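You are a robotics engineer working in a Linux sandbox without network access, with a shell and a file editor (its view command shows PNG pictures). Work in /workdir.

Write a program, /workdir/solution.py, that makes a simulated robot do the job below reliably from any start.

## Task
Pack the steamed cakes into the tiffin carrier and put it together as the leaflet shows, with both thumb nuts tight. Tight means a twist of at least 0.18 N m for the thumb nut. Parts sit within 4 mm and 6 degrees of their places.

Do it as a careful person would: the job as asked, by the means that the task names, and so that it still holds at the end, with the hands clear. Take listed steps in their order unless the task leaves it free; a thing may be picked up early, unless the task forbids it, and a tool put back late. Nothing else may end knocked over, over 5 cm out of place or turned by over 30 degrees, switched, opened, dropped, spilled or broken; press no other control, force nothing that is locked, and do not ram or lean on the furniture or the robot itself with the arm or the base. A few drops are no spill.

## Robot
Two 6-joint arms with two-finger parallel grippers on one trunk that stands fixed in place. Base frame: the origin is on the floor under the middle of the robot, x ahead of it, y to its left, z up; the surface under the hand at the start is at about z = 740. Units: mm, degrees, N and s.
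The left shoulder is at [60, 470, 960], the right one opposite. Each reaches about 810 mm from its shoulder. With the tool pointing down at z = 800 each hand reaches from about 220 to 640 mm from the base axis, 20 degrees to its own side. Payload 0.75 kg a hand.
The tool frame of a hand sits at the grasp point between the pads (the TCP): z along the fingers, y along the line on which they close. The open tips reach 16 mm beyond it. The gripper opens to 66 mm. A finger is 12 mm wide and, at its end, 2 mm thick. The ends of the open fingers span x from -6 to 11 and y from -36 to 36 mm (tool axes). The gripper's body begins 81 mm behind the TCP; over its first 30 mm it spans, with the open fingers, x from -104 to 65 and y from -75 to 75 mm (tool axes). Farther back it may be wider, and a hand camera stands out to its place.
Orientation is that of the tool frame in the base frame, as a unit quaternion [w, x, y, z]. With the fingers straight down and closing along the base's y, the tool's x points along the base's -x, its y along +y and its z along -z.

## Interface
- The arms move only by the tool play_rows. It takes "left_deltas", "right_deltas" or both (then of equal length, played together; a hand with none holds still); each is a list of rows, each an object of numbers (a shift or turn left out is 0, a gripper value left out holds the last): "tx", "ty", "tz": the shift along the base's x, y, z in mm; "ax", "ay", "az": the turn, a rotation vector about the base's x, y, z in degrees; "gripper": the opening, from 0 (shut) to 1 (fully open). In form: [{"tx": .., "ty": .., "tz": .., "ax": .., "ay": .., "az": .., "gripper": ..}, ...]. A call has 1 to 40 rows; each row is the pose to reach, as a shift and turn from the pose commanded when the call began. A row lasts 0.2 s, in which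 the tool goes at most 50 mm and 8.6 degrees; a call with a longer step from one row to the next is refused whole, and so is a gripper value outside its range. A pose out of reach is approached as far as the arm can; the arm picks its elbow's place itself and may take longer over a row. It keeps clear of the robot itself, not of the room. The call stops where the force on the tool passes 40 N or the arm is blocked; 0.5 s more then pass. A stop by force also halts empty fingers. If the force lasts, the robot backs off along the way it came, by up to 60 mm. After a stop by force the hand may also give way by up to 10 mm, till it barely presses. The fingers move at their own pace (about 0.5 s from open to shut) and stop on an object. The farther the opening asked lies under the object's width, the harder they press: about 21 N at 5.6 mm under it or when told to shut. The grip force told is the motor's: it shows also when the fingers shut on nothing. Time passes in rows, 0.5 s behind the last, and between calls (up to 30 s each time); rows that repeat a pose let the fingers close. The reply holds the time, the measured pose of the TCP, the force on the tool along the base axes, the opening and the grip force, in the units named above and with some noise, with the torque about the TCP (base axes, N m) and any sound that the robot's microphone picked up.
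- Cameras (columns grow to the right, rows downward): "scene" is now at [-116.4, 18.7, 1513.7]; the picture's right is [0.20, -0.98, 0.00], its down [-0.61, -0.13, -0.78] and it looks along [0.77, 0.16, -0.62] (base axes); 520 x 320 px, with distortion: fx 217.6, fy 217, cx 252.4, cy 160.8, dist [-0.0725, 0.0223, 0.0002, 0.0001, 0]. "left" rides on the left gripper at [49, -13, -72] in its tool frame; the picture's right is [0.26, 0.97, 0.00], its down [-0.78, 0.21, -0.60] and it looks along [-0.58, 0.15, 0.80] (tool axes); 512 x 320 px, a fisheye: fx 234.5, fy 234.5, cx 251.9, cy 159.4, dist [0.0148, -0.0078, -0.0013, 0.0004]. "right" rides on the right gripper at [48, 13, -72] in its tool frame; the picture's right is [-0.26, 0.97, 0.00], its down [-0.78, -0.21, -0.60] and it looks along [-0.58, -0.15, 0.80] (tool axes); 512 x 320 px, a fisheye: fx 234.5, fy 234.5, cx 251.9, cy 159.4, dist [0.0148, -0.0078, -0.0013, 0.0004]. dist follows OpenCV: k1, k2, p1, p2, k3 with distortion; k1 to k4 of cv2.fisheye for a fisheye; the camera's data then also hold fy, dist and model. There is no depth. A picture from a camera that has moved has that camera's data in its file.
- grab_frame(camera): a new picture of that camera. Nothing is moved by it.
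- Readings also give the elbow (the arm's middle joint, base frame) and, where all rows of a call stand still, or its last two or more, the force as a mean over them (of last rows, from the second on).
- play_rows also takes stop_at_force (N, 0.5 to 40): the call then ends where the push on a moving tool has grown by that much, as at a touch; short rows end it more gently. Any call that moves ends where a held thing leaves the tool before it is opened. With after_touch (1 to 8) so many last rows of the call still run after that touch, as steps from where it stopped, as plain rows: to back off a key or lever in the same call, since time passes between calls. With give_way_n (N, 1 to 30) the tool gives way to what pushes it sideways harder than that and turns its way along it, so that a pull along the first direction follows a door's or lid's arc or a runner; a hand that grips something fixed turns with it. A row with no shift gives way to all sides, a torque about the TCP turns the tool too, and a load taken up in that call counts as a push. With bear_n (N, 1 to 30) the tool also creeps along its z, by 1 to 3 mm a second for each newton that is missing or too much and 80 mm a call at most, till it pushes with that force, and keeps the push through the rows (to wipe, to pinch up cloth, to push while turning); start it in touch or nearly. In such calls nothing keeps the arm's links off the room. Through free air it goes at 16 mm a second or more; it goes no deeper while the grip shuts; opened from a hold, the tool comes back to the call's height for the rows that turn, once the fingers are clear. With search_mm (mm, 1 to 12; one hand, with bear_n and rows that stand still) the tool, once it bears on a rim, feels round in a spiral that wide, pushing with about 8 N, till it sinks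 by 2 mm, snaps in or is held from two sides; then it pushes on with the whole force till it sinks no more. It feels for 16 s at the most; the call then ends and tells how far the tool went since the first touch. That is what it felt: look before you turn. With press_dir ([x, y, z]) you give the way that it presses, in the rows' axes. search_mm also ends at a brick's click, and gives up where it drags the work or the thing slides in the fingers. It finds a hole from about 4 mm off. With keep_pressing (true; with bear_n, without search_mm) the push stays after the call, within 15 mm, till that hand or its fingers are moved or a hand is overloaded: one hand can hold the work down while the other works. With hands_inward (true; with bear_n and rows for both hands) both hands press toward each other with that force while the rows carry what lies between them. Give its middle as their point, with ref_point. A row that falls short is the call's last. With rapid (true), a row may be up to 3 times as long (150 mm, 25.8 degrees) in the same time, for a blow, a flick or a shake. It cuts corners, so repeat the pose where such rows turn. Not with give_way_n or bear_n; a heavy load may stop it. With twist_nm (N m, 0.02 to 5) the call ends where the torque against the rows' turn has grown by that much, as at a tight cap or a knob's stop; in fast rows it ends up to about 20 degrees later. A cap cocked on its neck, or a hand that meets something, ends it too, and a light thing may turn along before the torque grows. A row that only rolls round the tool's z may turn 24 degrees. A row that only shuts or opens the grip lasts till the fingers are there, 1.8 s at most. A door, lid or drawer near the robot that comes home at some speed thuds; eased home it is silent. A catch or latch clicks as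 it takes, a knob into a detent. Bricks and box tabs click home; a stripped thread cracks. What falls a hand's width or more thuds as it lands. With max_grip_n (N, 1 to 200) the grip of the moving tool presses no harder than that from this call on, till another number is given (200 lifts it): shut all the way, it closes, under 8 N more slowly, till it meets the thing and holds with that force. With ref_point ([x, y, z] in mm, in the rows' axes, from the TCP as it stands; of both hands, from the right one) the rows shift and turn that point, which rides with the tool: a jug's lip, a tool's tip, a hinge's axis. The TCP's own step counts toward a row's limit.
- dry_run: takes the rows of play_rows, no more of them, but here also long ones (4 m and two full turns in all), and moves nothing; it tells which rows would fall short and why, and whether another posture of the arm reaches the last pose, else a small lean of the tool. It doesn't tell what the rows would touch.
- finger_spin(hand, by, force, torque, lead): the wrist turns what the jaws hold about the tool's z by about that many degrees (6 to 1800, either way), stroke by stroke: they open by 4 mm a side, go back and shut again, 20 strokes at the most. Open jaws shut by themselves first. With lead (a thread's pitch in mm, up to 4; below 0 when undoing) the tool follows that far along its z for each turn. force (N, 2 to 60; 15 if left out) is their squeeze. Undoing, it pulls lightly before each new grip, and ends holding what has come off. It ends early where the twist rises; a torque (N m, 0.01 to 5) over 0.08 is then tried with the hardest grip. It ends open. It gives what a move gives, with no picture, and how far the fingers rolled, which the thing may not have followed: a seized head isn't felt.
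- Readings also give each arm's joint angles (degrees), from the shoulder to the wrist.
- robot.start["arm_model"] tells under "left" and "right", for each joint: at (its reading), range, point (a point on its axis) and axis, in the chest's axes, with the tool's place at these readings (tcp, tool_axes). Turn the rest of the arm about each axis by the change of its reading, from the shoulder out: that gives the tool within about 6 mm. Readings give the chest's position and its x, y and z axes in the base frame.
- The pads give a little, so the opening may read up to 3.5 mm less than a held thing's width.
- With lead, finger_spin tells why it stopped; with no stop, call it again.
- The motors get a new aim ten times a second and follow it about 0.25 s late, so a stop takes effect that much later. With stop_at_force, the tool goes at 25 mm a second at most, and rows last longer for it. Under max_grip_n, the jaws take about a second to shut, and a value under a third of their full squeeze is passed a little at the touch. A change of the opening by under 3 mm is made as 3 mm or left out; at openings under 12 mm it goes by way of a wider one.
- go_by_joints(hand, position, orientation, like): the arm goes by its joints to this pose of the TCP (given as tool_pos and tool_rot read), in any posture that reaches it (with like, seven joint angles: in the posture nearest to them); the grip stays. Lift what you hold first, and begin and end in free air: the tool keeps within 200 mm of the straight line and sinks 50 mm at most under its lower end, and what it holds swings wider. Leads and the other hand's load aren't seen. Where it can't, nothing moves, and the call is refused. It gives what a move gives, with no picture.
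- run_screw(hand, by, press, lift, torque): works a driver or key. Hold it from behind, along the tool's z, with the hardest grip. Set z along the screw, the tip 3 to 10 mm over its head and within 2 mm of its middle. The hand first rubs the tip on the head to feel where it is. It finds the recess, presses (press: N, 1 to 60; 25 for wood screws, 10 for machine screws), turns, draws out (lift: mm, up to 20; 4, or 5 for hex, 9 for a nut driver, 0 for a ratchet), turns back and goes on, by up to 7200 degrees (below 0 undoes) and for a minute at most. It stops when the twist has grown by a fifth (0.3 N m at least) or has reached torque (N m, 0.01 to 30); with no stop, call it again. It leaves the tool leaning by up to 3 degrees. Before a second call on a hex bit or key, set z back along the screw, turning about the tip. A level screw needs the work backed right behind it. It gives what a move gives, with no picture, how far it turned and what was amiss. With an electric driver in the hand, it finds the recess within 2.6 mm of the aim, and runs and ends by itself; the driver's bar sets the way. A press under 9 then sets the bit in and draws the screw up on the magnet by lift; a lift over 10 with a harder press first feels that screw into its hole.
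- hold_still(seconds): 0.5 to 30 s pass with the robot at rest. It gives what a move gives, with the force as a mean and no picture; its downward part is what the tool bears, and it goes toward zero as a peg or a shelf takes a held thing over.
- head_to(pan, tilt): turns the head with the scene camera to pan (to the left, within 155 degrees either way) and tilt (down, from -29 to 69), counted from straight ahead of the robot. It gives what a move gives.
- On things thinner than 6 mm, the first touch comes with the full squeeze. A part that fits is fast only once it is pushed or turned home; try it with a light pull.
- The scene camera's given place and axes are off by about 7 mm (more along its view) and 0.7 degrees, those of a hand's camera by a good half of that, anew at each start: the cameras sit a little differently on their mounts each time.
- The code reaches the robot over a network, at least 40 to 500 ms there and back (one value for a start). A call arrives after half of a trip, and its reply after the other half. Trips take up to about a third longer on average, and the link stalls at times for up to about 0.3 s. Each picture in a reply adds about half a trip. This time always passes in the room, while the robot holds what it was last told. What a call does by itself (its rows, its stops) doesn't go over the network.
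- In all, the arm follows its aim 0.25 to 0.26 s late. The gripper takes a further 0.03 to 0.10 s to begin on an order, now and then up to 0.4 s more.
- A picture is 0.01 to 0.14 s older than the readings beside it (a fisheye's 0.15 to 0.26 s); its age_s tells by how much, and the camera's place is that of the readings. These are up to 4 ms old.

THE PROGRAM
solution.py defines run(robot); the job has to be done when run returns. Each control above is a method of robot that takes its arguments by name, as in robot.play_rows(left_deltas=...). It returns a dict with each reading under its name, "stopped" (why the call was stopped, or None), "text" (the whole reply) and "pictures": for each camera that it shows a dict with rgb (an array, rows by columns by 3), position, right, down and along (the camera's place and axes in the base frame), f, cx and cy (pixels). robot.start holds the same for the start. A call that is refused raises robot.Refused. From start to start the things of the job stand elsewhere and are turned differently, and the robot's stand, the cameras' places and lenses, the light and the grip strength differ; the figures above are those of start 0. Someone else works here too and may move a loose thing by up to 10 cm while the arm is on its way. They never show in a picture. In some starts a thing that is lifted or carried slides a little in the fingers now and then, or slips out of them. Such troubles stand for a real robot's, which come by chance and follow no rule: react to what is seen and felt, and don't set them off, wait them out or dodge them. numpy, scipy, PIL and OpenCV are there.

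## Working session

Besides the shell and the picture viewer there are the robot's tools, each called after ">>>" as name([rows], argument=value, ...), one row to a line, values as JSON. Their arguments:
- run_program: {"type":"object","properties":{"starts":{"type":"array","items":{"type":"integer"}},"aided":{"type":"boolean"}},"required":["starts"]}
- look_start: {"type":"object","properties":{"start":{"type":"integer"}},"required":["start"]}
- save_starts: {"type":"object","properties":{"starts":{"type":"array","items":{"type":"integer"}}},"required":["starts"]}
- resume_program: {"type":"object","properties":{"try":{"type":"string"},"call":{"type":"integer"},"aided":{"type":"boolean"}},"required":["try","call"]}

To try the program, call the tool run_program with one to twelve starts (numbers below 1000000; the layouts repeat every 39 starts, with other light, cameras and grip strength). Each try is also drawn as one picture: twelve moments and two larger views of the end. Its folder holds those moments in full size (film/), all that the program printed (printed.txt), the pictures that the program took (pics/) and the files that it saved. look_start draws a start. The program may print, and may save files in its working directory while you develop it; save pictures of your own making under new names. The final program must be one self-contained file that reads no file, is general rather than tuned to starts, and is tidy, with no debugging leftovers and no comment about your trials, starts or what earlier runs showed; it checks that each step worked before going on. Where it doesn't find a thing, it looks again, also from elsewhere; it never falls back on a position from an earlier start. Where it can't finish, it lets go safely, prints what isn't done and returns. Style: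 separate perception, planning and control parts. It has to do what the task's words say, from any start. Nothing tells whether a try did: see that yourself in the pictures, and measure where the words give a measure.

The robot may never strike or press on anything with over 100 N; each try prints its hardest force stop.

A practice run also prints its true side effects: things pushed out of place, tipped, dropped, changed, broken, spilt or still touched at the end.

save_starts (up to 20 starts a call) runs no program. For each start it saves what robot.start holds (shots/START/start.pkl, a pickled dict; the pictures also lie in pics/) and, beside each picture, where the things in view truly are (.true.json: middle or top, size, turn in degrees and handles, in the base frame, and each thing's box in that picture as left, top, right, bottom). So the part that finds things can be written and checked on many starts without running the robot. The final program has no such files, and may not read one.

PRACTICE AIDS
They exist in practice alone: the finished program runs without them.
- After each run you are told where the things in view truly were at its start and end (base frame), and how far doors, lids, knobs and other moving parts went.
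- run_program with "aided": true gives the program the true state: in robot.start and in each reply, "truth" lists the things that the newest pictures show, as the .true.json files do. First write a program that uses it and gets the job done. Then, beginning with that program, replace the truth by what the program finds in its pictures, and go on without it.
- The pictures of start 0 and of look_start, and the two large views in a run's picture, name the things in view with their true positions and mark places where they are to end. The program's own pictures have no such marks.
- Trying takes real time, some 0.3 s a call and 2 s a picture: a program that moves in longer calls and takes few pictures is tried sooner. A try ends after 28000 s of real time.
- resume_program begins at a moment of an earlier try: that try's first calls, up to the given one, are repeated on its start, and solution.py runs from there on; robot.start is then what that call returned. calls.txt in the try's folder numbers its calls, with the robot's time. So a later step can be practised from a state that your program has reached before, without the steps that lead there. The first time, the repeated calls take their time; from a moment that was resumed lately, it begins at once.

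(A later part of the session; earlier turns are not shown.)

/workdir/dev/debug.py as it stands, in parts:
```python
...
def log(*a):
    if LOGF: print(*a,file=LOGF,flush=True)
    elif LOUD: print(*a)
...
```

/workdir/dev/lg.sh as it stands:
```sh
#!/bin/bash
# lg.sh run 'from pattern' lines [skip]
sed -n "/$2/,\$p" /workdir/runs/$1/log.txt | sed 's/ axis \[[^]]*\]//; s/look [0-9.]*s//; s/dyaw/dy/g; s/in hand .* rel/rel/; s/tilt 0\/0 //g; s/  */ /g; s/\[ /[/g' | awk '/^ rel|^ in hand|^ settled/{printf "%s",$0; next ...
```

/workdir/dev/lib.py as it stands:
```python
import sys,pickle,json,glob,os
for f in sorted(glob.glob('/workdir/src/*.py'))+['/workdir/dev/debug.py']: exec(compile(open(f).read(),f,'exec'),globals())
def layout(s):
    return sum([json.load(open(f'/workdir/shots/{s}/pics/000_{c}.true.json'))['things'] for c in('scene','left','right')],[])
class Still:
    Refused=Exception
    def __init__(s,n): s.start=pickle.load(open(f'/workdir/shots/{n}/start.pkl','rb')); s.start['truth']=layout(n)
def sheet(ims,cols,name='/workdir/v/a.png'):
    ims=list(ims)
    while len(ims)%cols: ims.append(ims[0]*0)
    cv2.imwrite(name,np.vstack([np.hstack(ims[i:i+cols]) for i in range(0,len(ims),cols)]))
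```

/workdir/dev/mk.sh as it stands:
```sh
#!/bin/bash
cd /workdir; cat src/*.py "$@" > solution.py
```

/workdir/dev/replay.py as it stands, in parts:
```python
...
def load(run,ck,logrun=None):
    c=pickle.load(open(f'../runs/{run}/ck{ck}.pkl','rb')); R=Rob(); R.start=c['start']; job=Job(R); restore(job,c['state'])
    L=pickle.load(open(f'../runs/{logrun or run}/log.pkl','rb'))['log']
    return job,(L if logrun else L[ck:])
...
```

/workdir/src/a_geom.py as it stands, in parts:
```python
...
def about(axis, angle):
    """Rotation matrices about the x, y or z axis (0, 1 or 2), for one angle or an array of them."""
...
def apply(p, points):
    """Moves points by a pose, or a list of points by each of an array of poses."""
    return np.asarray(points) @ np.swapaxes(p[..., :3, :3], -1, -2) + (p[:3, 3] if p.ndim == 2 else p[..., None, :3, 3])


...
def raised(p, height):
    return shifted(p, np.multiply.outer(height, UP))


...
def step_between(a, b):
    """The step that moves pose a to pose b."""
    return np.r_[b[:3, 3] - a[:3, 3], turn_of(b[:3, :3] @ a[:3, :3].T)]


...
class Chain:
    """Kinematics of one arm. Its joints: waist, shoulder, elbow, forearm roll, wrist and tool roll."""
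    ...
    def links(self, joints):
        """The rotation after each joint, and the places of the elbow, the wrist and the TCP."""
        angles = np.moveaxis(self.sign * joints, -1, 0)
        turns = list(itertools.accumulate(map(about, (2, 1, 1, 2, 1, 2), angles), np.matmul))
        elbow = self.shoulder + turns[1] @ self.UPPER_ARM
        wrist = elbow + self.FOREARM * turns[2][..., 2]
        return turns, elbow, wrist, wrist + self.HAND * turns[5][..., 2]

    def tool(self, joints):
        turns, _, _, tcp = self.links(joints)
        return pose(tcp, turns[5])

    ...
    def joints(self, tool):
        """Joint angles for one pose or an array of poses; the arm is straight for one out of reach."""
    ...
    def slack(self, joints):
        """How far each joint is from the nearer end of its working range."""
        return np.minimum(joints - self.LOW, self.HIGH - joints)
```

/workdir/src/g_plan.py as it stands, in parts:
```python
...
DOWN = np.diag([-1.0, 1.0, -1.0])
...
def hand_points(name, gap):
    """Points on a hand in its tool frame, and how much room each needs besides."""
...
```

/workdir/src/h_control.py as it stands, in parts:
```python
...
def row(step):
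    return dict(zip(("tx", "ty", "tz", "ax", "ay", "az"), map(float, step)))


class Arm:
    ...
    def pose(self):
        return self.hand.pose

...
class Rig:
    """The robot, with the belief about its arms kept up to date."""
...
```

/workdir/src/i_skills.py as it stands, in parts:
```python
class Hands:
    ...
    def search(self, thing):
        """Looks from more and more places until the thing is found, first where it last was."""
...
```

```bash
cd /workdir/dev; python3 - <<'E'
import pickle
L=pickle.load(open('../runs/025_start118/log.pkl','rb'))['log']
for n in range(659,len(L)):
    k,a,r=L[n]
    x=[(x['centre'],x.get('tilt')) for x in r.get('truth') or [] if 'nut' in x['name'] and x['centre'][2]<900]
    if x: print(n+1,x)
E
ls ../runs/025_start118/film; echo; W=250 ./lg.sh 025_start122 'screw a thumb' 60
```

```text
660 [([691.0, 179.0, 82.0], 122)]
661 [([719.0, 201.0, 71.0], 0)]
662 [([719.0, 201.0, 71.0], 0)]
663 [([719.0, 201.0, 71.0], 0)]
664 [([719.0, 201.0, 71.0], 0)]
665 [([719.0, 201.0, 71.0], 0)]
666 [([719.0, 201.0, 71.0], 0)]
667 [([719.0, 201.0, 71.0], 0)]
668 [([719.0, 201.0, 71.0], 0)]
669 [([719.0, 201.0, 71.0], 0)]
670 [([719.0, 201.0, 71.0], 0)]
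671 [([719.0, 201.0, 71.0], 0)]
672 [([719.0, 201.0, 71.0], 0)]
673 [([719.0, 201.0, 71.0], 0)]
674 [([719.0, 201.0, 71.0], 0)]
675 [([719.0, 201.0, 71.0], 0)]
676 [([719.0, 201.0, 71.0], 0)]
677 [([719.0, 201.0, 71.0], 0)]
678 [([719.0, 201.0, 71.0], 0)]
679 [([719.0, 201.0, 71.0], 0)]
680 [([719.0, 201.0, 71.0], 0)]
681 [([719.0, 201.0, 71.0], 0)]
682 [([719.0, 201.0, 71.0], 0)]
683 [([719.0, 201.0, 71.0], 0)]
684 [([719.0, 201.0, 71.0], 0)]
685 [([719.0, 201.0, 71.0], 0)]
686 [([719.0, 201.0, 71.0], 0)]
687 [([719.0, 201.0, 71.0], 0)]
688 [([719.0, 201.0, 71.0], 0)]
689 [([719.0, 201.0, 71.0], 0)]
690 [([719.0, 201.0, 71.0], 0)]
691 [([719.0, 201.0, 71.0], 0)]
692 [([719.0, 201.0, 71.0], 0)]
693 [([719.0, 201.0, 71.0], 0)]
694 [([719.0, 201.0, 71.0], 0)]
695 [([719.0, 201.0, 71.0], 0)]
696 [([719.0, 201.0, 71.0], 0)]
697 [([719.0, 201.0, 71.0], 0)]
698 [([719.0, 201.0, 71.0], 0)]
699 [([719.0, 201.0, 71.0], 0)]
700 [([719.0, 201.0, 71.0], 0)]
701 [([719.0, 201.0, 71.0], 0)]
702 [([719.0, 201.0, 71.0], 0)]
703 [([719.0, 201.0, 71.0], 0)]
704 [([719.0, 201.0, 71.0], 0)]
705 [([719.0, 201.0, 71.0], 0)]
706 [([719.0, 201.0, 71.0], 0)]
707 [([719.0, 201.0, 71.0], 0)]
708 [([719.0, 201.0, 71.0], 0)]
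709 [([719.0, 201.0, 71.0], 0)]
710 [([719.0, 201.0, 71.0], 0)]
711 [([719.0, 201.0, 71.0], 0)]
712 [([719.0, 201.0, 71.0], 0)]
713 [([719.0, 201.0, 71.0], 0)]
714 [([719.0, 201.0, 71.0], 0)]
715 [([719.0, 201.0, 71.0], 0)]
716 [([719.0, 201.0, 71.0], 0)]
717 [([719.0, 201.0, 71.0], 0)]
718 [([719.0, 201.0, 71.0], 0)]
719 [([719.0, 201.0, 71.0], 0)]
720 [([719.0, 201.0, 71.0], 0)]
721 [([719.0, 201.0, 71.0], 0)]
722 [([719.0, 201.0, 71.0], 0)]
723 [([719.0, 201.0, 71.0], 0)]
724 [([719.0, 201.0, 71.0], 0)]
725 [([719.0, 201.0, 71.0], 0)]
726 [([719.0, 201.0, 71.0], 0)]
727 [([719.0, 201.0, 71.0], 0)]
728 [([719.0, 201.0, 71.0], 0)]
729 [([719.0, 201.0, 71.0], 0)]
730 [([719.0, 201.0, 71.0], 0)]
731 [([719.0, 201.0, 71.0], 0)]
00_0s.png
01_51s.png
02_98s.png
03_158s.png
04_262s.png
05_377s.png
06_535s.png
07_736s.png
08_964s.png
09_1190s.png
10_1392s.png
11_1588s.png

== screw a thumb nut on [314] t=648
 PLAN nut [330.1 205.6 745.2] yaw 169.6 tilt 42.8 left pick -> seat [550.1 428. 923. ] yaw -99.3 tilt 0.0 cost 13.7 lean 43>0 (0.2s)
 [316] t=653 nut 51 0.86 true[-2 -4 0] tilt 43/46;  settled [-37. 2.1 79.5 -3.2 4.9 -2.2]
PRINT Trying again: the fingers missed the nut.
 PLAN nut [330.1 206.3 745.7] yaw 179.0 tilt 48.8 left pick -> park [404.5 291.4 749. ] yaw -60.0 tilt 0.0 cost 17.4 lean 31>18 (6.4s)
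 [325] t=679 nut 65 0.71 true[-1 -4 0] tilt 51/46; 
 TAKE nut False gap 45.6
 PLAN nut [327.1 209.4 746.6] yaw -148.6 tilt 46.3 left pick -> seat [550.2 428.1 923. ] yaw 100.8 tilt 0.0 cost 11.9 lean 46>0 (0.2s)
 [327] t=684 nut 55 0.60 true[-3 -3 1] tilt 46/46; 
 TAKE nut False gap 45.6
 PLAN nut [328.3 207.4 745.6] yaw -146.4 tilt 42.3 left pick -> seat [550.7 428.5 923. ] yaw 100.8 tilt 0.0 cost 13.9 lean 42>0 (0.2s)
 [329] t=690 nut 55 0.85 true[-2 -4 0] tilt 43/46; 
 TAKE nut False gap 45.6
 PLAN nut [329.3 204.8 746.2] yaw 178.0 tilt 46.7 left pick -> seat [550.9 428.5 923. ] yaw 100.8 tilt 0.0 cost 10.2 lean 47>0 (0.2s)
 [331] t=694 nut 56 0.77 true[-2 -4 0] tilt 47/46;  settled [-59.2 4.9 54.9 -93.2 -5.2 109.2]
 PLAN nut [329.8 204.8 745.6] yaw 177.1 tilt 46.8 left pick -> seat [551.1 428.6 923. ] yaw 100.9 tilt 0.0 cost 12.1 lean 47>0 (0.2s)
 [343] t=732 nut 39 0.67 true[-2 -4 0] tilt 47/46; 
 TAKE nut False gap 45.6
 PLAN nut [326.8 209.1 746.9] yaw -149.1 tilt 46.8 left pick -> seat [551.2 428.7 923. ] yaw 100.9 tilt 0.0 cost 11.8 lean 47>0 (0.2s)
 [346] t=738 nut 32 0.81 true[-3 -2 1] tilt 47/46;  settled [-81.9 17.9 73. -63. -49.4 123.4]
 PLAN nut [326.9 209. 746.8] yaw -151.6 tilt 45.1 left pick -> seat [551.2 428.8 923. ] yaw 100.9 tilt 0.0 cost 11.7 lean 45>0 (0.2s)
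 [358] t=776 nut 39 0.85 true[-3 -3 1] tilt 45/46; 
 TAKE nut False gap 45.6
 PLAN nut [313.3 201.4 753.2] yaw 175.2 tilt 92.7 left pick -> park [404.9 329.8 749.9] yaw 90.0 tilt 9.0 cost 75.2 lean 42>45 (6.5s)
 [360] t=785 nut 3 1.00 true[-6 -4 2] tilt 93/46; 
PRINT Trying again: the nut is not where it was.
 [362] t=787 
 [364] t=789 
 [366] t=790 
 [368] t=792 
 [370] t=794 
 [372] t=796 
PRINT Trying again: row 1 steps farther than a row can; nothing moved.
PRINT Stopped: row 1 steps farther than a row can; nothing moved. Not done: screw a thumb nut on; screw a thumb nut on; tighten the thumb nuts.
PRINT robot 796s real 1609s cpu 101s calls 372 haul(-30,195,-0) reach529 gc/r:8 yp/r:10 bc/r:7 pc/r:7
```

```bash
cd /workdir/dev; W=250 ./lg.sh 025_start147 'screw a thumb' 50
```

```text
== screw a thumb nut on [458] t=862
 PLAN nut [274. 165.8 745.7] yaw 110.9 tilt 41.7 left pick -> park [368.7 203.2 749.9] yaw -90.0 tilt 9.0 cost 17.9 lean 8>36 (10.9s)
 [461] t=882 nut 72 0.24 true[2 -2 -1] tilt 42/90; 
PRINT Trying again: the nut is not where it was.
 [463] t=887 BAD [('pink pan', 81, 0.43)]
 [465] t=889 BAD [('pink pan', 65, 0.34)]
 FOUND nut [280.8 172.2 752.7] yaw 152.2 tilt 87.7 true[3 0 1] tilt 88/90
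 PLAN nut [280.8 172.2 752.7] yaw 152.2 tilt 87.7 left pick -> park [339.5 303.1 749.9] yaw 90.0 tilt 9.0 cost 16.6 lean 43>36 (7.0s)
 [467] t=900 nut 41 0.51 true[6 1 0] tilt 90/90;  settled [-9.7 17.2 59.6 -6.8 9.1 26.3]
PRINT Trying again: the fingers missed the nut.
 PLAN nut [283.1 172.5 752.1] yaw 45.4 tilt 90.2 left pick -> park [327.9 173.3 749.9] yaw 60.0 tilt 9.0 cost 17.9 lean 45>36 (7.1s)
 [475] t=922 nut 46 0.80 true[4 0 -1] tilt 90/90;  settled [-71.4 31.2 84.3 -3.8 15.3 28.9]
 PLAN nut [281. 171.6 750.9] yaw 109.9 tilt 89.7 left pick -> park [359.4 282.9 749.9] yaw 90.0 tilt 9.0 cost 19.4 lean 36>45 (7.0s)
 [483] t=943 nut 54 0.83 true[4 -1 -1] tilt 89/90;  settled [-67.8 14.8 68.6 2.8 8. 11.8]
 PLAN nut [281.5 170.9 750.6] yaw 115.8 tilt 89.3 left pick -> park [368. 153. 749.9] yaw 60.0 tilt 9.0 cost 18.5 lean 44>36 (6.5s)
 [491] t=957 nut 48 0.90 true[4 -1 -1] tilt 89/90; 
PRINT Trying again: row 3 steps farther than a row can; nothing moved.
 PLAN nut [281.7 171. 750.5] yaw 118.7 tilt 88.9 left pick -> park [359.5 282.9 749.9] yaw 90.0 tilt 9.0 cost 19.9 lean 35>45 (7.4s)
 PLAN nut [281.7 171. 750.5] yaw 118.7 tilt 88.9 left pick -> park [368. 153. 749.9] yaw 60.0 tilt 9.0 cost 19.2 lean 44>36 (7.4s)
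 PLAN nut [281.7 171. 750.5] yaw 118.7 tilt 88.9 left pick -> park [368. 153. 749.9] yaw 60.0 tilt 9.0 cost 20.3 lean 44>36 (7.7s)
 PLAN nut [281.7 171. 750.5] yaw 118.7 tilt 88.9 left pick -> park [368. 153. 749.9] yaw 60.0 tilt 9.0 cost 20.3 lean 44>36 (7.6s)
 PLAN nut [281.7 171. 750.5] yaw 118.7 tilt 88.9 left pick -> park [359.5 282.9 749.9] yaw 90.0 tilt 9.0 cost 19.9 lean 35>45 (7.7s)
 PLAN nut [281.7 171. 750.5] yaw 118.7 tilt 88.9 left pick -> park [368. 153. 749.9] yaw 60.0 tilt 9.0 cost 19.4 lean 44>36 (7.3s)
 PLAN nut [281.7 171. 750.5] yaw 118.7 tilt 88.9 left pick -> park [359.5 282.9 749.9] yaw 90.0 tilt 9.0 cost 19.5 lean 35>45 (7.8s)
 PLAN nut [281.7 171. 750.5] yaw 118.7 tilt 88.9 left pick -> park [359.5 282.9 749.9] yaw 90.0 tilt 9.0 cost 21.4 lean 35>45 (7.7s)
 PLAN nut [281.7 171. 750.5] yaw 118.7 tilt 88.9 left pick -> park [368. 153. 749.9] yaw 60.0 tilt 9.0 cost 19.7 lean 44>36 (8.0s)
 PLAN nut [281.7 171. 750.5] yaw 118.7 tilt 88.9 left pick -> park [359.5 282.9 749.9] yaw 90.0 tilt 9.0 cost 19.4 lean 35>45 (7.5s)
 PLAN nut [281.7 171. 750.5] yaw 118.7 tilt 88.9 left pick -> park [368. 153. 749.9] yaw 60.0 tilt 9.0 cost 20.8 lean 44>36 (7.3s)
 PLAN nut [281.7 171. 750.5] yaw 118.7 tilt 88.9 left pick -> park [368. 153. 749.9] yaw 60.0 tilt 9.0 cost 20.1 lean 44>36 (7.0s)
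 PLAN nut [281.7 171. 750.5] yaw 118.7 tilt 88.9 left pick -> park [368. 153. 749.9] yaw 60.0 tilt 9.0 cost 20.2 lean 44>36 (8.3s)
 PLAN nut [281.7 171. 750.5] yaw 118.7 tilt 88.9 left pick -> park [368. 153. 749.9] yaw 60.0 tilt 9.0 cost 19.9 lean 44>36 (8.1s)
 PLAN nut [281.7 171. 750.5] yaw 118.7 tilt 88.9 left pick -> park [359.5 282.9 749.9] yaw 90.0 tilt 9.0 cost 21.0 lean 35>45 (8.3s)
 PLAN nut [281.7 171. 750.5] yaw 118.7 tilt 88.9 left pick -> park [368.5 233. 749.9] yaw 60.0 tilt 9.0 cost 22.2 lean 35>45 (8.2s)
 PLAN nut [281.7 171. 750.5] yaw 118.7 tilt 88.9 left pick -> park [368. 153. 749.9] yaw 60.0 tilt 9.0 cost 19.5 lean 44>36 (7.9s)
 PLAN nut [281.7 171. 750.5] yaw 118.7 tilt 88.9 left pick -> park [368. 153. 749.9] yaw 60.0 tilt 9.0 cost 19.0 lean 44>36 (7.6s)
 PLAN nut [281.7 171. 750.5] yaw 118.7 tilt 88.9 left pick -> park [359.5 282.9 749.9] yaw 90.0 tilt 9.0 cost 19.8 lean 35>45 (7.1s)
 PLAN nut [281.7 171. 750.5] yaw 118.7 tilt 88.9 left pick -> park [368.3 203.3 749.9] yaw -120.0 tilt 9.0 cost 19.5 lean 35>45 (7.0s)
 [495] t=1121 nut 38 0.00 true[4 -1 -1] tilt 89/90; BAD [('board', 368, 0.04), ('frame', 141, 0.44), ('nut', 37, 0.0)]
PRINT Trying again: the nut is not where it was.
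 [497] t=1126 
 FOUND nut [281.1 172.2 753.1] yaw 170.1 tilt 84.4 true[4 0 2] tilt 84/90
 PLAN nut [281.1 172.2 753.1] yaw 170.1 tilt 84.4 left pick -> park [368.4 203.2 749.9] yaw -120.0 tilt 9.0 cost 16.3 lean 30>45 (9.7s)
 [499] t=1139 nut 58 0.00 true[4 0 2] tilt 84/90; BAD [('board', 351, 0.09), ('nut', 31, 0.0)]
 [501] t=1143 
 FOUND nut [266.1 171.6 746.5] yaw 3.0 tilt 52.5 true[2 0 -1] tilt 52/90
 PLAN nut [266.1 171.6 746.5] yaw 3.0 tilt 52.5 left pick -> park [369.1 204.1 749. ] yaw 90.0 tilt 0.0 cost 16.6 lean 25>27 (6.1s)
 [503] t=1153 nut 65 0.46 true[2 -1 -1] tilt 52/90; 
 [505] t=1158 
 FOUND nut [266.4 171.9 746.4] yaw 3.6 tilt 53.0 true[2 0 -1] tilt 53/90
 PLAN nut [266.4 171.9 746.4] yaw 3.6 tilt 53.0 left pick -> park [369.1 204.3 749. ] yaw -90.0 tilt 0.0 cost 15.4 lean 17>36 (6.1s)
```

```bash
cd /workdir/dev; python3 - <<'E'
import pickle,numpy as np
L=pickle.load(open('../runs/025_start122/log.pkl','rb'))['log']
for n in (314,316,317,318):
    k,a,r=L[n]
    print('####',n+1,k,len(a.get('left_deltas',[])),[round(v) for v in a.get('left_deltas',[{}])[-1].values()]); print(r['text'][:900])
import glob,collections,re
c=collections.Counter()
for f in glob.glob('../runs/02[15]*/log.pkl'):
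    for k,a,r in pickle.load(open(f,'rb'))['log']:
        for l in r.get('text','').split('\n'):
            if not re.match(r'(time_s|left_|right_|chest|head pan|truth|\{)',l): c[f[8:-8]+' '+re.sub(r'-?[\d.]+','#',l)[:150] if 'reach' in l or 'short' in l else re.sub(r'-?[\d.]+','#',l)[:150]]+=1
for k,v in sorted(c.items()): print(v,k)
E
```

```text
#### 315 play_rows 22 [-269, -144, -237, 20, -12, -89, 1]
time_s: 653.4
left_tool_pos: [283.8, 205.5, 836.4]
left_tool_rot: [-0.031, 0.933, -0.028, 0.357]
left_ft_force: [0.5, -1.6, 3.9]
left_torque: [0.1, 0.01, 0.01]
left_finger_gap: 46.0
left_grip_force: 0.1
left_joint angles: [71.7, 13.2, 0.0, 134.5, -69.0, 43.9, -54.7]
left_elbow: [100.0, 350.0, 1237.9]
left hand out of reach, approached as far as the arm can: row 19 (row 19: the arm would meet the robot's body; short by 31.0 mm and 0.0 degrees)
right_tool_pos: [335.9, -455.3, 1030.4]
right_tool_rot: [0.018, -0.001, 0.999, 0.047]
right_ft_force: [0.6, -0.2, -0.5]
right_torque: [0.01, 0.02, 0.01]
right_finger_gap: 47.6
right_grip_force: 0.0
right_joint angles: [-0.9, -16.7, 0.0, 113.5, 5.5, 81.4, -1.7]
right_elbow: [31.1, -470.0, 1264.1]
left joints allow a turn about the tool's z of: [120.0, -230.0]
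chest position: [0.0, -0.0, 960.0]
chest axes: [[1.0, 0.0, 0.0], [0.0, 1.0, 0.0], [0.0, 0.0,
#### 317 play_rows 13 [28, 2, -52, 4, -5, 2]
time_s: 655.8
left_tool_pos: [282.1, 208.0, 839.1]
left_tool_rot: [-0.049, 0.927, -0.031, 0.369]
left_ft_force: [-0.2, 4.8, 2.6]
left_torque: [-0.02, 0.12, -0.05]
left_finger_gap: 46.0
left_grip_force: 0.0
left_joint angles: [73.0, 13.7, 0.0, 134.2, -68.6, 46.8, -55.1]
left_elbow: [97.9, 346.9, 1237.1]
left hand out of reach, approached as far as the arm can: row 3 (row 3: the arm would meet the robot's body; short by 9.0 mm and 1.0 degrees)
right_tool_pos: [335.9, -455.3, 1030.4]
right_tool_rot: [0.018, -0.001, 0.999, 0.047]
right_ft_force: [0.7, 0.2, -0.8]
right_torque: [-0.04, 0.01, 0.0]
right_finger_gap: 47.6
right_grip_force: 0.1
right_joint angles: [-0.9, -16.7, 0.0, 113.5, 5.5, 81.4, -1.7]
right_elbow: [31.1, -470.0, 1264.1]
left joints allow a turn about the tool's z of: [120.0, -230.0]
chest position: [0.0, -0.0, 960.0]
chest axes: [[1.0, 0.0, 0.0], [0.0, 1.0, 0.0], [0.0, 0.0, 1
#### 318 play_rows 11 [10, 2, -35, 1, -1, 0]
time_s: 657.8
left_tool_pos: [278.6, 205.3, 837.3]
left_tool_rot: [-0.042, 0.929, -0.035, 0.365]
left_ft_force: [-1.0, 0.6, 3.1]
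left_torque: [0.13, -0.03, 0.04]
left_finger_gap: 46.0
left_grip_force: 0.1
left_joint angles: [73.3, 13.6, 0.0, 134.4, -68.5, 45.9, -55.0]
left_elbow: [96.9, 347.1, 1238.0]
left hand out of reach, approached as far as the arm can: row 6 (row 6: the arm would meet the robot's body; short by 10.0 mm and 1.0 degrees)
right_tool_pos: [335.9, -455.3, 1030.4]
right_tool_rot: [0.018, -0.001, 0.999, 0.047]
right_ft_force: [0.8, -0.1, -0.7]
right_torque: [0.02, -0.01, -0.01]
right_finger_gap: 47.6
right_grip_force: 0.1
right_joint angles: [-0.9, -16.7, 0.0, 113.5, 5.5, 81.4, -1.7]
right_elbow: [31.1, -470.0, 1264.1]
left joints allow a turn about the tool's z of: [120.0, -230.0]
chest position: [0.0, -0.0, 960.0]
chest axes: [[1.0, 0.0, 0.0], [0.0, 1.0, 0.0], [0.0, 0.0
#### 319 play_rows 11 [11, 3, -34, 1, -1, 1]
time_s: 659.7
left_tool_pos: [275.4, 208.7, 836.6]
left_tool_rot: [-0.039, 0.93, -0.036, 0.363]
left_ft_force: [0.0, -0.7, 3.7]
left_torque: [0.12, -0.02, 0.02]
left_finger_gap: 46.0
left_grip_force: 0.1
left_joint angles: [73.5, 13.0, 0.0, 135.5, -68.7, 45.4, -54.2]
left_elbow: [96.1, 350.0, 1239.0]
left hand out of reach, approached as far as the arm can: row 6 (row 6: the arm would meet the robot's body; short by 12.0 mm and 1.0 degrees)
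right_tool_pos: [335.9, -455.3, 1030.4]
right_tool_rot: [0.018, -0.001, 0.999, 0.047]
right_ft_force: [-0.7, 0.1, 1.0]
right_torque: [0.02, -0.03, 0.01]
right_finger_gap: 47.6
right_grip_force: 0.0
right_joint angles: [-0.9, -16.7, 0.0, 113.5, 5.5, 81.4, -1.7]
right_elbow: [31.1, -470.0, 1264.1]
left joints allow a turn about the tool's z of: [120.0, -230.0]
chest position: [0.0, -0.0, 960.0]
chest axes: [[1.0, 0.0, 0.0], [0.0, 1.0, 0.0], [0.0, 0.0, 1
1 021_start1 left hand out of reach, approached as far as the arm can: row # (row #: the arm would meet the robot's body; short by # mm and # degrees)
2 021_start5 left hand out of reach, approached as far as the arm can: row # (row #: the arm would meet the robot's body; short by # mm and # degrees)
1 025_start118 left hand out of reach, approached as far as the arm can: row # (row #: the arm would meet the robot's body; short by # mm and # degrees)
14 025_start122 left hand out of reach, approached as far as the arm can: row # (row #: joint # at its end (# is at the shoulder); short by # mm and # degrees)
13 025_start122 left hand out of reach, approached as far as the arm can: row # (row #: the arm would meet the robot's body; short by # mm and # degrees)
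18 025_start133 left hand out of reach, approached as far as the arm can: row # (row #: the arm would meet the robot's body; short by # mm and # degrees)
21 025_start147 left hand out of reach, approached as far as the arm can: row # (row #: the arm would meet the robot's body; short by # mm and # degrees)
2 heard: thud
11233 left joints allow a turn about the tool's z of: [#, #]
890 right joints allow a turn about the tool's z of: [#, #]
3 stopped in row # (left hand): the force on the tool passed its limit at # N (the readings are from after the stop); the commanded pose is now the meas
3 stopped in row # (left hand): the held thing left the tool; the commanded pose is now the measured one
131 stopped in row # (left hand): the torque grew by the amount asked; the commanded pose is now the measured one
74 stops so far: #, the hardest at # N
3591 taken
```

```bash
cd /workdir; cat > /tmp/probe.py <<'E'

import pickle,re
def run(robot):
    rig=Rig(robot); rng=np.random.default_rng(1); out=[]
    for arm in rig.arms:
        origin=arm.linkage.read; s=np.sign(arm.chain.shoulder[1]); n=0
        while n<(330 if s>0 else 60):
            az=rng.uniform(-100,100); tau=rng.uniform(0,58); psi=rng.uniform(0,360)
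            rot=about(2,az)@about(1,-tau)@about(2,psi)@DOWN
            x=rng.uniform(190,360); y=s*rng.uniform(-50,640)
            col=pose(np.array([(x,y,z) for z in np.linspace(940,740,26)]),rot)
            q=arm.chain.joints(col)
            if arm.chain.slack(q).min()<2 or np.abs(np.diff(q,axis=0)).max()>20: continue
            pts=apply(col[-1],hand_points(arm.name,46)[0])
            if pts[:,0].min()>270: continue
            q0=arm.linkage.joints
            way=arm.chain.tool(np.linspace(q0,q[0],9)[1:-1])
            rows=[row(step_between(origin,p)) for p in list(way)+list(col)]
            try: r=robot.dry_run(**{arm.name+'_deltas':rows})
            except robot.Refused as e: print('refused',e); n+=1; continue
            n+=1; out.append((arm.name,col,r['text']))
            if n<6: print(r['text'][:500])
    pickle.dump(out,open('probe.pkl','wb'))
E
dev/mk.sh /tmp/probe.py
```

```text
(no output)
```

>>> run_program(starts=[0], aided=true)

```text
start 0: the program ran to its end; ended at 96 s after 390 calls; force stops 0; side effects: none; picture: runs/026_start0/film.png
truly, at the start (base frame, mm): tiffin frame middle [550.0, 185.0, 842.0], turned -90.0 degrees; green tiffin pan middle [575.0, 403.0, 774.0], turned -90.0 degrees; green steamed cake middle [410.0, 596.0, 768.0], turned 114.0 degrees; green steamed cake middle [519.0, -180.0, 768.0], turned -94.0 degrees; yellow tiffin pan middle [575.0, -33.0, 774.0], turned -90.0 degrees; brown steamed cake middle [531.0, 554.0, 768.0], turned -176.0 degrees; brown steamed cake middle [610.0, -229.0, 768.0], turned 92.0 degrees; pink tiffin pan middle [393.0, 426.0, 774.0], turned 6.0 degrees; pink steamed cake middle [623.0, 565.0, 768.0], turned -167.0 degrees; pink steamed cake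 middle [349.0, -166.0, 768.0], turned 43.0 degrees; tiffin cover middle [417.0, -33.0, 760.0], turned -90.0 degrees; carrying handle middle [437.0, 185.0, 778.0], turned -90.0 degrees; thumb nut middle [326.0, 102.0, 749.0], turned 25.0 degrees; thumb nut middle [380.0, 147.0, 756.0], turned -90.0 degrees; black work board middle [495.0, 185.0, 744.0], turned -90.0 degrees
truly, at the end (base frame, mm): tiffin frame middle [550.0, 185.0, 842.0], turned -90.0 degrees; green tiffin pan middle [575.0, 403.0, 774.0], turned -90.0 degrees; green steamed cake middle [410.0, 596.0, 768.0], turned 114.0 degrees; green steamed cake middle [519.0, -180.0, 768.0], turned -94.0 degrees; yellow tiffin pan middle [575.0, -33.0, 774.0], turned -90.0 degrees; brown steamed cake middle [531.0, 554.0, 768.0], turned -176.0 degrees; brown steamed cake middle [610.0, -229.0, 768.0], turned 92.0 degrees; pink tiffin pan middle [393.0, 426.0, 774.0], turned 6.0 degrees; pink steamed cake middle [623.0, 565.0, 768.0], turned -167.0 degrees; pink steamed cake middle [349.0, -166.0, 768.0], turned 43.0 degrees; tiffin cover middle [417.0, -33.0, 760.0], turned -90.0 degrees; carrying handle middle [437.0, 185.0, 778.0], turned -90.0 degrees; thumb nut middle [326.0, 102.0, 749.0], turned 25.0 degrees; thumb nut middle [380.0, 147.0, 756.0], turned -90.0 degrees; black work board middle [495.0, 185.0, 744.0], turned -90.0 degrees
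left hand would fall short: row 7, 8, 9, 10, 11, 12, 13, 14, 15, 16, 17, 18, 19, 20, 21, 22, 23, 24, 25, 26, 27, 28, 29, 30, 31, 32, 33 (row 7: joint 6 at its end (1 is at the shoulder); short by 6.0 mm and 68.0 degrees; no clear posture reaches the last pose from here; it does with the tool turned by [-12.0, 20.0, -19.0] degrees about the base axes)
left hand would fall short: row 8, 9, 10, 11, 12, 13, 14, 15, 16, 17, 18, 19, 20, 21, 22, 23, 24, 25, 26, 27, 28, 29, 30, 31, 32, 33 (row 8: joint 6 at its end (1 is at the shoulder); short by 3.0 mm and 66.0 degrees; another posture of the arm reaches the last pose)
left hand would fall short: row 7, 8, 9, 10, 11, 12, 13, 14, 15, 16, 17, 18, 19, 20, 21, 22, 23, 24, 25, 26, 27, 28, 29, 30, 31, 32, 33 (row 7: joint 6 at its end (1 is at the shoulder); short by 4.0 mm and 55.0 degrees; no clear posture reaches the last pose from here; it does with the tool turned by [0.0, 30.0, 0.0] degrees about the base axes)
every row is in reach
left hand would fall short: row 8, 9, 10, 11, 12, 13, 14, 15, 16, 17, 18, 19, 20, 21, 22, 23, 24, 25, 26, 27, 28, 29, 30, 31, 32, 33 (row 8: joint 6 at its end (1 is at the shoulder); short by 9.0 mm and 34.0 degrees; another posture of the arm reaches the last pose)
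right hand would fall short: row 7, 8, 9, 10, 11, 12, 13, 14, 15, 16, 17, 18, 19, 20, 21, 22, 23, 24, 25, 26, 27, 28, 29, 30, 31, 32, 33 (row 7: joint 6 at its end (1 is at the shoulder); short by 5.0 mm and 67.0 degrees; no clear posture reaches the last pose from here; it does with the tool turned by [-15.0, 25.0, -8.0] degrees about the base axes)
right hand would fall short: row 7, 8, 9, 10, 11, 12, 13, 14, 15, 16, 17, 18, 19, 20, 21, 22, 23, 24, 25, 26, 27, 28, 29, 30, 31, 32, 33 (row 7: joint 6 at its end (1 is at the shoulder); short by 3.0 mm and 59.0 degrees; another posture of the arm reaches the last pose)
every row is in reach
right hand would fall short: row 27, 28, 29, 30, 31, 32, 33 (row 27: the arm would meet the robot's body; short by 5.0 mm and 0.0 degrees; no clear posture reaches the last pose from here; it does with the tool turned by [-2.0, 14.0, 6.0] degrees about the base axes)
right hand would fall short: row 6, 7, 8, 9, 10, 11, 12, 13, 14, 15, 16, 17, 18, 19, 20, 21, 22, 23, 24, 25, 26, 27, 28, 29, 30, 31, 32, 33 (row 6: joint 6 at its end (1 is at the shoulder); short by 7.0 mm and 68.0 degrees; no clear posture reaches the last pose from here)
```

```bash
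cd /workdir/dev; cat > t16.py <<'E'
from lib import *
import re
D=pickle.load(open('../runs/026_start0/probe.pkl','rb'))
S=[]
for name,col,text in D:
    m=re.search(r"\(row (\d+): (.*?); short by ([\d.]+) mm and ([\d.]+)",text)
    if not m: S.append((name,col[-1],False)); continue
    k=int(m[1])-8
    if 'body' in m[2] and k>0: S.append((name,raised(col[k],min(float(m[3]),8)),True))
print(len(S),sum(s[2] for s in S))
pickle.dump(S,open('/tmp/S.pkl','wb'))
for name,p,hit in sorted(S,key=lambda s:s[1][0,3]):
    if hit:
        pts=apply(p,hand_points(name,66)[0]); 
        print(name[0],p[:3,3],'z',p[:3,2]*100,'x',p[:3,0]*100,'lowest behind 200/230/260',[int(pts[pts[:,0]<x][:,2].min(initial=999)) for x in(170,200,230,260)])
E
python3 t16.py | head -80; python3 -c "
import pickle
s=pickle.load(open('../shots/0/start.pkl','rb')); print(s['arm_model'].keys()); print([k for k in s])"
```

```text
320 126
l [190.3  62.  855. ] z [ 47.  -24.8 -84.7] x [-46.1  75.  -47.5] lowest behind 200/230/260 [829, 829, 829, 829]
l [190.7  40.2 839. ] z [ 35.4   6.8 -93.3] x [86.4 35.7 35.4] lowest behind 200/230/260 [835, 821, 821, 821]
l [191.  131.1 819. ] z [ 14.1  11.1 -98.4] x [99.   0.8 14.3] lowest behind 200/230/260 [852, 799, 799, 799]
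l [191.2 250.5 843. ] z [ 25.8  63.2 -73.1] x [-43.8 -59.8 -67.1] lowest behind 200/230/260 [829, 829, 821, 821]
r [ 191.3 -381.7  859. ] z [ 23.6 -79.  -56.6] x [ 39.7 -45.3  79.8] lowest behind 200/230/260 [830, 830, 830, 830]
l [193.   61.8 860. ] z [ 59.8 -34.  -72.6] x [ 36.2  92.2 -13.4] lowest behind 200/230/260 [831, 825, 825, 825]
l [193.9 -21.2 852. ] z [ 13.8 -13.3 -98.1] x [-77.4 -63.3  -2.3] lowest behind 200/230/260 [829, 829, 829, 829]
l [194.  -43.3 859. ] z [ 53.6 -57.3 -61.9] x [  6.2  75.8 -64.9] lowest behind 200/230/260 [831, 829, 829, 829]
l [194.7 279.  844. ] z [  1.9   3.9 -99.9] x [15.3 98.7  4.1] lowest behind 200/230/260 [827, 827, 827, 827]
l [195.3  12.8 836. ] z [  9.3   6.  -99.4] x [90.4 41.3 11. ] lowest behind 200/230/260 [845, 820, 819, 819]
l [196.6  13.3 848. ] z [ -1.4  17.1 -98.5] x [-71.6  68.6  12.9] lowest behind 200/230/260 [829, 828, 828, 828]
l [197.6 232.3 852. ] z [ 68.9  43.6 -57.9] x [ 7.4 75.3 65.4] lowest behind 200/230/260 [829, 825, 825, 825]
l [197.9 109.9 844. ] z [  8.   -9.1 -99.3] x [-80.2  58.6 -11.8] lowest behind 200/230/260 [836, 827, 826, 826]
l [198.2 152.2 856. ] z [ 67.9 -28.8 -67.6] x [-25.8  76.8 -58.6] lowest behind 200/230/260 [832, 825, 825, 825]
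l [198.8 213.4 860. ] z [ 63.   -3.5 -77.6] x [-15.2  97.4 -16.8] lowest behind 200/230/260 [833, 826, 826, 826]
r [200.  -27.1 844. ] z [ 18.8  23.7 -95.3] x [-68.7 -66.2 -30. ] lowest behind 200/230/260 [835, 827, 824, 824]
l [200.4 367.2 844. ] z [ -9.8  78.7 -60.9] x [-27.4  56.7  77.7] lowest behind 200/230/260 [827, 827, 822, 822]
r [200.6 -80.4 828. ] z [ 57.4  27.  -77.3] x [-80.6   2.  -59.2] lowest behind 200/230/260 [834, 809, 803, 803]
l [201.1  64.7 804. ] z [  0.4  34.6 -93.8] x [-100.    -2.    -1.1] lowest behind 200/230/260 [848, 777, 777, 777]
l [201.2 448.8 892. ] z [  2.2 -67.9 -73.4] x [ 10.5 -72.8  67.7] lowest behind 200/230/260 [881, 881, 881, 877]
l [201.5 130.  855. ] z [ 73.6  24.6 -63.1] x [19.7 81.3 54.7] lowest behind 200/230/260 [833, 825, 825, 825]
r [ 201.9 -535.5  876. ] z [ 16.2  61.2 -77.4] x [-26.7  78.3  56.2] lowest behind 200/230/260 [858, 852, 852, 852]
l [203.5 556.5 852. ] z [ 22.  -36.  -90.7] x [-11.4 -93.3  34.2] lowest behind 200/230/260 [838, 828, 828, 828]
l [203.7 243.5 833. ] z [ 73.7   3.7 -67.5] x [-67.1  15.1 -72.6] lowest behind 200/230/260 [821, 815, 811, 811]
l [204.2 273.4 850. ] z [  5.7  70.1 -71.1] x [-29.8  69.1  65.8] lowest behind 200/230/260 [836, 829, 829, 829]
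l [204.4 -16.7 844. ] z [  1.6   4.7 -99.9] x [-66.1 -74.9  -4.6] lowest behind 200/230/260 [839, 828, 826, 826]
l [205.2 619.8 836. ] z [  6.  -54.7 -83.5] x [-54.3  68.4 -48.7] lowest behind 200/230/260 [836, 826, 810, 810]
l [205.5 110.6 820. ] z [ 41.7  46.1 -78.3] x [86.7  5.6 49.5] lowest behind 200/230/260 [837, 811, 794, 794]
l [206.1 -34.6 827. ] z [ -0.7  -9.6 -99.5] x [-91.2 -40.9   4.6] lowest behind 200/230/260 [856, 808, 808, 808]
l [206.6 304.1 844. ] z [ 10.   19.4 -97.6] x [46.1 86.  21.8] lowest behind 200/230/260 [844, 828, 828, 827]
l [208.2 126.3 844. ] z [  0.7  -5.7 -99.8] x [-30.4  95.1  -5.6] lowest behind 200/230/260 [839, 827, 827, 827]
l [208.8 251.  753. ] z [ -3.6  36.2 -93.2] x [99.4 10.8  0.4] lowest behind 200/230/260 [836, 761, 725, 725]
r [ 209.5 -383.9  851. ] z [ 29.3 -46.5 -83.5] x [-56.3 -79.   24.3] lowest behind 200/230/260 [840, 820, 820, 820]
l [210.2 337.6 808. ] z [ 11.5  79.  -60.3] x [-99.2   6.4 -10.6] lowest behind 200/230/260 [811, 776, 771, 771]
l [210.7  38.2 856. ] z [ 70.8 -39.3 -58.8] x [ -5.2  80.  -59.8] lowest behind 200/230/260 [833, 823, 823, 823]
l [211.2 452.3 810. ] z [ -2.5  52.  -85.4] x [94.2 29.8 15.3] lowest behind 200/230/260 [867, 812, 779, 779]
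r [ 211.6 -297.6  788. ] z [  1.8  -2.9 -99.9] x [-97.7  21.1  -2.4] lowest behind 200/230/260 [845, 772, 771, 771]
r [ 211.9 -115.9  839. ] z [ 57.  -51.9 -63.7] x [77.8  9.3 62.1] lowest behind 200/230/260 [832, 825, 812, 812]
r [ 212.2 -599.6  844. ] z [ 10.4  57.5 -81.1] x [-17.3 -79.3 -58.4] lowest behind 200/230/260 [842, 826, 826, 825]
l [212.3 248.2 759. ] z [   0.7   -0.7 -100. ] x [-99.8   6.   -0.8] lowest behind 200/230/260 [818, 751, 742, 742]
r [ 212.6 -375.6  844. ] z [ 20.1 -35.9 -91.2] x [-60.2 -77.9  17.4] lowest behind 200/230/260 [839, 816, 816, 816]
r [213.4 -73.2 788. ] z [ -4.7 -48.3 -87.4] x [ 87.7 -44.   19.6] lowest behind 200/230/260 [845, 788, 758, 758]
r [ 215.3 -345.2  768. ] z [ -9.2 -68.  -72.7] x [99.6 -7.1 -6.1] lowest behind 200/230/260 [827, 771, 733, 733]
l [215.8  20.7 820. ] z [  8.7  42.8 -90. ] x [59.5 70.2 39.1] lowest behind 200/230/260 [847, 811, 811, 798]
r [ 216.  -173.2  852. ] z [ 80.2 -18.7 -56.7] x [ 26.1 -74.4  61.5] lowest behind 200/230/260 [831, 826, 823, 823]
l [216.   73.2 836. ] z [   2.3   -0.5 -100. ] x [-27.  -96.3  -0.1] lowest behind 200/230/260 [855, 819, 819, 819]
l [217.  575.2 793. ] z [ -9.9 -61.2 -78.5] x [-78.7  53.1 -31.4] lowest behind 200/230/260 [826, 795, 760, 760]
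l [217.2 138.5 812. ] z [ 45.3  -0.2 -89.2] x [-86.9 -22.3 -44.1] lowest behind 200/230/260 [833, 803, 790, 790]
l [217.6 262.4 835. ] z [  8.6  17.7 -98. ] x [-39.2  91.1  13. ] lowest behind 200/230/260 [850, 814, 814, 814]
l [222.8 244.2 762. ] z [  3.8  11.8 -99.2] x [-99.8  -5.4  -4.5] lowest behind 200/230/260 [814, 799, 741, 741]
l [222.9 297.5 804. ] z [  -0.    -0.9 -100. ] x [-77.5 -63.2   0.6] lowest behind 200/230/260 [859, 787, 787, 787]
l [223.7 246.5 818. ] z [ -1.3  14.6 -98.9] x [ 12.  -98.2 -14.6] lowest behind 200/230/260 [880, 800, 800, 800]
l [223.9 227.3 819. ] z [  9.7  26.4 -96. ] x [-55.5 -78.6 -27.3] lowest behind 200/230/260 [848, 803, 803, 799]
l [225.  181.1 796. ] z [ -1.6  14.8 -98.9] x [-80.3  58.8  10.1] lowest behind 200/230/260 [857, 777, 776, 776]
l [225.7 534.8 835. ] z [ 18.4 -57.6 -79.7] x [-71.5 -63.5  29.3] lowest behind 200/230/260 [846, 809, 804, 804]
l [226.  508.7 892. ] z [ 21.3  81.  -54.7] x [-53.6  56.5  62.7] lowest behind 200/230/260 [884, 866, 863, 863]
l [226.5 146.1 819. ] z [  9.7  12.7 -98.7] x [-52.   85.2   5.8] lowest behind 200/230/260 [853, 798, 798, 798]
l [226.5 169.9 828. ] z [ 45.   23.6 -86.1] x [51.5 71.8 46.7] lowest behind 200/230/260 [840, 813, 806, 806]
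l [226.8 236.1 759. ] z [   1.8   -0.8 -100. ] x [-99.3 -11.5  -1.7] lowest behind 200/230/260 [817, 796, 742, 742]
l [226.8 174.6 823. ] z [ 15.6   5.1 -98.6] x [-37.6 -92.1 -10.7] lowest behind 200/230/260 [847, 802, 802, 802]
l [227.1 229.6 764. ] z [  1.4  -4.8 -99.9] x [90.8 41.9 -0.7] lowest behind 200/230/260 [863, 775, 746, 746]
l [227.6 274.4 836. ] z [ 68.1   2.1 -73.2] x [60.8 54.1 58.1] lowest behind 200/230/260 [838, 823, 811, 811]
l [228.3 539.2 788. ] z [  4.8 -61.6 -78.6] x [-83.   41.3 -37.4] lowest behind 200/230/260 [817, 798, 788, 756]
l [228.4  15.1 835. ] z [ 69.2  18.5 -69.8] x [67.1 19.2 71.6] lowest behind 200/230/260 [830, 830, 822, 822]
l [231.2  92.5 800. ] z [ -2.6  15.2 -98.8] x [-46.  -87.9 -12.3] lowest behind 200/230/260 [882, 786, 786, 780]
l [232.5  19.3 817. ] z [ 38.   -3.  -92.5] x [74.8 59.8 28.7] lowest behind 200/230/260 [844, 813, 793, 793]
l [232.9 147.  802. ] z [ -0.3 -10.9 -99.4] x [  8.9 -99.   10.9] lowest behind 200/230/260 [880, 786, 786, 786]
l [233.   92.9 812. ] z [  8.5 -18.4 -97.9] x [ 13.3 -97.2  19.4] lowest behind 200/230/260 [882, 797, 794, 794]
r [234.4 -49.1 796. ] z [  1.8 -12.  -99.3] x [ 11.  -98.6  12.2] lowest behind 200/230/260 [872, 786, 779, 779]
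l [234.8  86.4 847. ] z [ 65.  -32.3 -68.8] x [ -7.3  87.4 -48. ] lowest behind 200/230/260 [836, 822, 814, 814]
r [ 236.1 -399.1  857. ] z [ 41.5 -73.  -54.3] x [ -2.9 -60.8  79.4] lowest behind 200/230/260 [839, 821, 821, 821]
r [ 236.6 -314.9  756. ] z [ -6.   57.6 -81.5] x [-99.7  -6.8   2.5] lowest behind 200/230/260 [999, 801, 724, 723]
l [237.4 440.8 767. ] z [  0.8  82.7 -56.2] x [-79.1  34.9  50.2] lowest behind 200/230/260 [811, 753, 735, 735]
r [ 237.4 -398.3  812. ] z [  3.6 -83.3 -55.2] x [-29.8  51.8 -80.2] lowest behind 200/230/260 [851, 809, 791, 785]
r [ 237.7 -125.1  785. ] z [  1.3   8.7 -99.6] x [-61.9 -78.1  -7.6] lowest behind 200/230/260 [867, 786, 769, 767]
r [ 238.  -571.7  812. ] z [ 27.1  48.5 -83.1] x [-43.4 -70.9 -55.5] lowest behind 200/230/260 [826, 806, 794, 794]
l [238.2 166.8 795. ] z [  9.9  -4.9 -99.4] x [-68.4 -72.9  -3.2] lowest behind 200/230/260 [866, 797, 775, 775]
l [238.4 176.1 792. ] z [   2.6    1.5 -100. ] x [-51.  -86.   -2.6] lowest behind 200/230/260 [871, 789, 775, 775]
l [239.2 114.4 808. ] z [ 41.1  58.6 -69.9] x [-91.1  23.7 -33.7] lowest behind 200/230/260 [807, 803, 780, 773]
dict_keys(['left', 'right'])
['stopped', 'text', 'time_s', 'left_tool_pos', 'left_tool_rot', 'left_ft_force', 'left_torque', 'left_finger_gap', 'left_grip_force', 'left_joint angles', 'left_elbow', 'right_tool_pos', 'right_tool_rot', 'right_ft_force', 'right_torque', 'right_finger_gap', 'right_grip_force', 'right_joint angles', 'right_elbow', 'chest position', 'chest axes', 'head pan, tilt', 'pictures', 'arm_model']
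```

```bash
cd /workdir/dev; cat > t17.py <<'E'
from lib import *
S=pickle.load(open('/tmp/S.pkl','rb'))
ch={'left':Chain([60,470,960]),'right':Chain([60,-470,960])}
def dist(p,x0,z0):
    a,b=p[...,0]-x0,p[...,2]-z0
    return np.hypot(np.maximum(a,0),np.maximum(b,0))+np.minimum(np.maximum(a,b),0)
for x0,z0 in ((170,810),(180,810),(180,820),(185,815),(190,820),(195,825)):
    d=[]
    for name,p,hit in S:
        pts,needs=hand_points(name,66); e=dist(apply(p,pts),x0,z0)-needs; d.append(e.min())
    d=np.array(d); h=np.array([s[2] for s in S])
    print(x0,z0,'hit',np.percentile(d[h],[0,10,25,50,75,90,95,100]),'free',np.percentile(d[~h],[0,5,10]))
x0,z0=185,815
for name,p,hit in S:
    pts,needs=hand_points(name,66); e=dist(apply(p,pts),x0,z0)-needs
    if hit and e.min()>18:
        _,el,wr,tcp=ch[name].links(ch[name].joints(p))
        print(name[0],p[:3,3],'z',p[:3,2]*100,'x',p[:3,0]*100,f'{e.min():.0f}',pts[e.argmin()],'wrist',wr,ch[name].joints(p))
E
python3 t17.py
```

```text
170 810 hit [-32.6   2.5  14.3  17.2  19.7  22.   24.5  71. ] free [-8.6  6.2 12.3]
180 810 hit [-42.4  -3.7   6.3  13.   16.8  18.9  20.3  71. ] free [-18.6  -3.3   3.4]
180 820 hit [-42.6  -8.4   2.    5.7   7.9   9.7  13.2  61. ] free [-18.6  -3.9   0.5]
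185 815 hit [-47.4  -8.7   0.6   6.2  11.5  13.5  14.8  66. ] free [-23.6  -8.3  -2.3]
190 820 hit [-52.4 -13.7  -4.4   0.5   6.2   8.3   9.8  61. ] free [-28.6 -13.3  -7.4]
195 825 hit [-57.4 -18.7  -9.4  -4.5   1.    3.3   4.8  56. ] free [-33.6 -18.3 -12.4]
l [246.5 362.1 809. ] z [ -1.8 -31.3 -95. ] x [ 76.4 -61.7  18.9] 31 [-9.8 39.8 -9.6] wrist [250.  424.5 998.8] [ 13.5  -1.7 152.9  37.   30.8 120.7]
l [226.  508.7 892. ] z [ 21.3  81.  -54.7] x [-53.6  56.5  62.7] 52 [ -1.6 -33.5  16. ] wrist [ 183.5  347.  1001.3] [ 44.9  -5.6 156.8 -48.9  73.9  15.9]
l [268. 498. 826.] z [ 24.8 -59.9 -76.2] x [93.5 -5.8 35. ] 36 [ -95.2  -25.  -100. ] wrist [218.5 617.6 978.2] [-43.    6.4 149.2  49.4  53.1  86.2]
l [201.2 448.8 892. ] z [  2.2 -67.9 -73.4] x [ 10.5 -72.8  67.7] 66 [-1.6 33.5 16. ] wrist [ 196.7  584.5 1038.6] [-39.9 -14.6 153.7  33.9  73.7  37.1]
r [ 201.9 -535.5  876. ] z [ 16.2  61.2 -77.4] x [-26.7  78.3  56.2] 38 [ -1.6 -33.5  16. ] wrist [ 169.5 -657.7 1030.7] [-59.7  -5.7 146.9  28.3  71.1   0.7]
```

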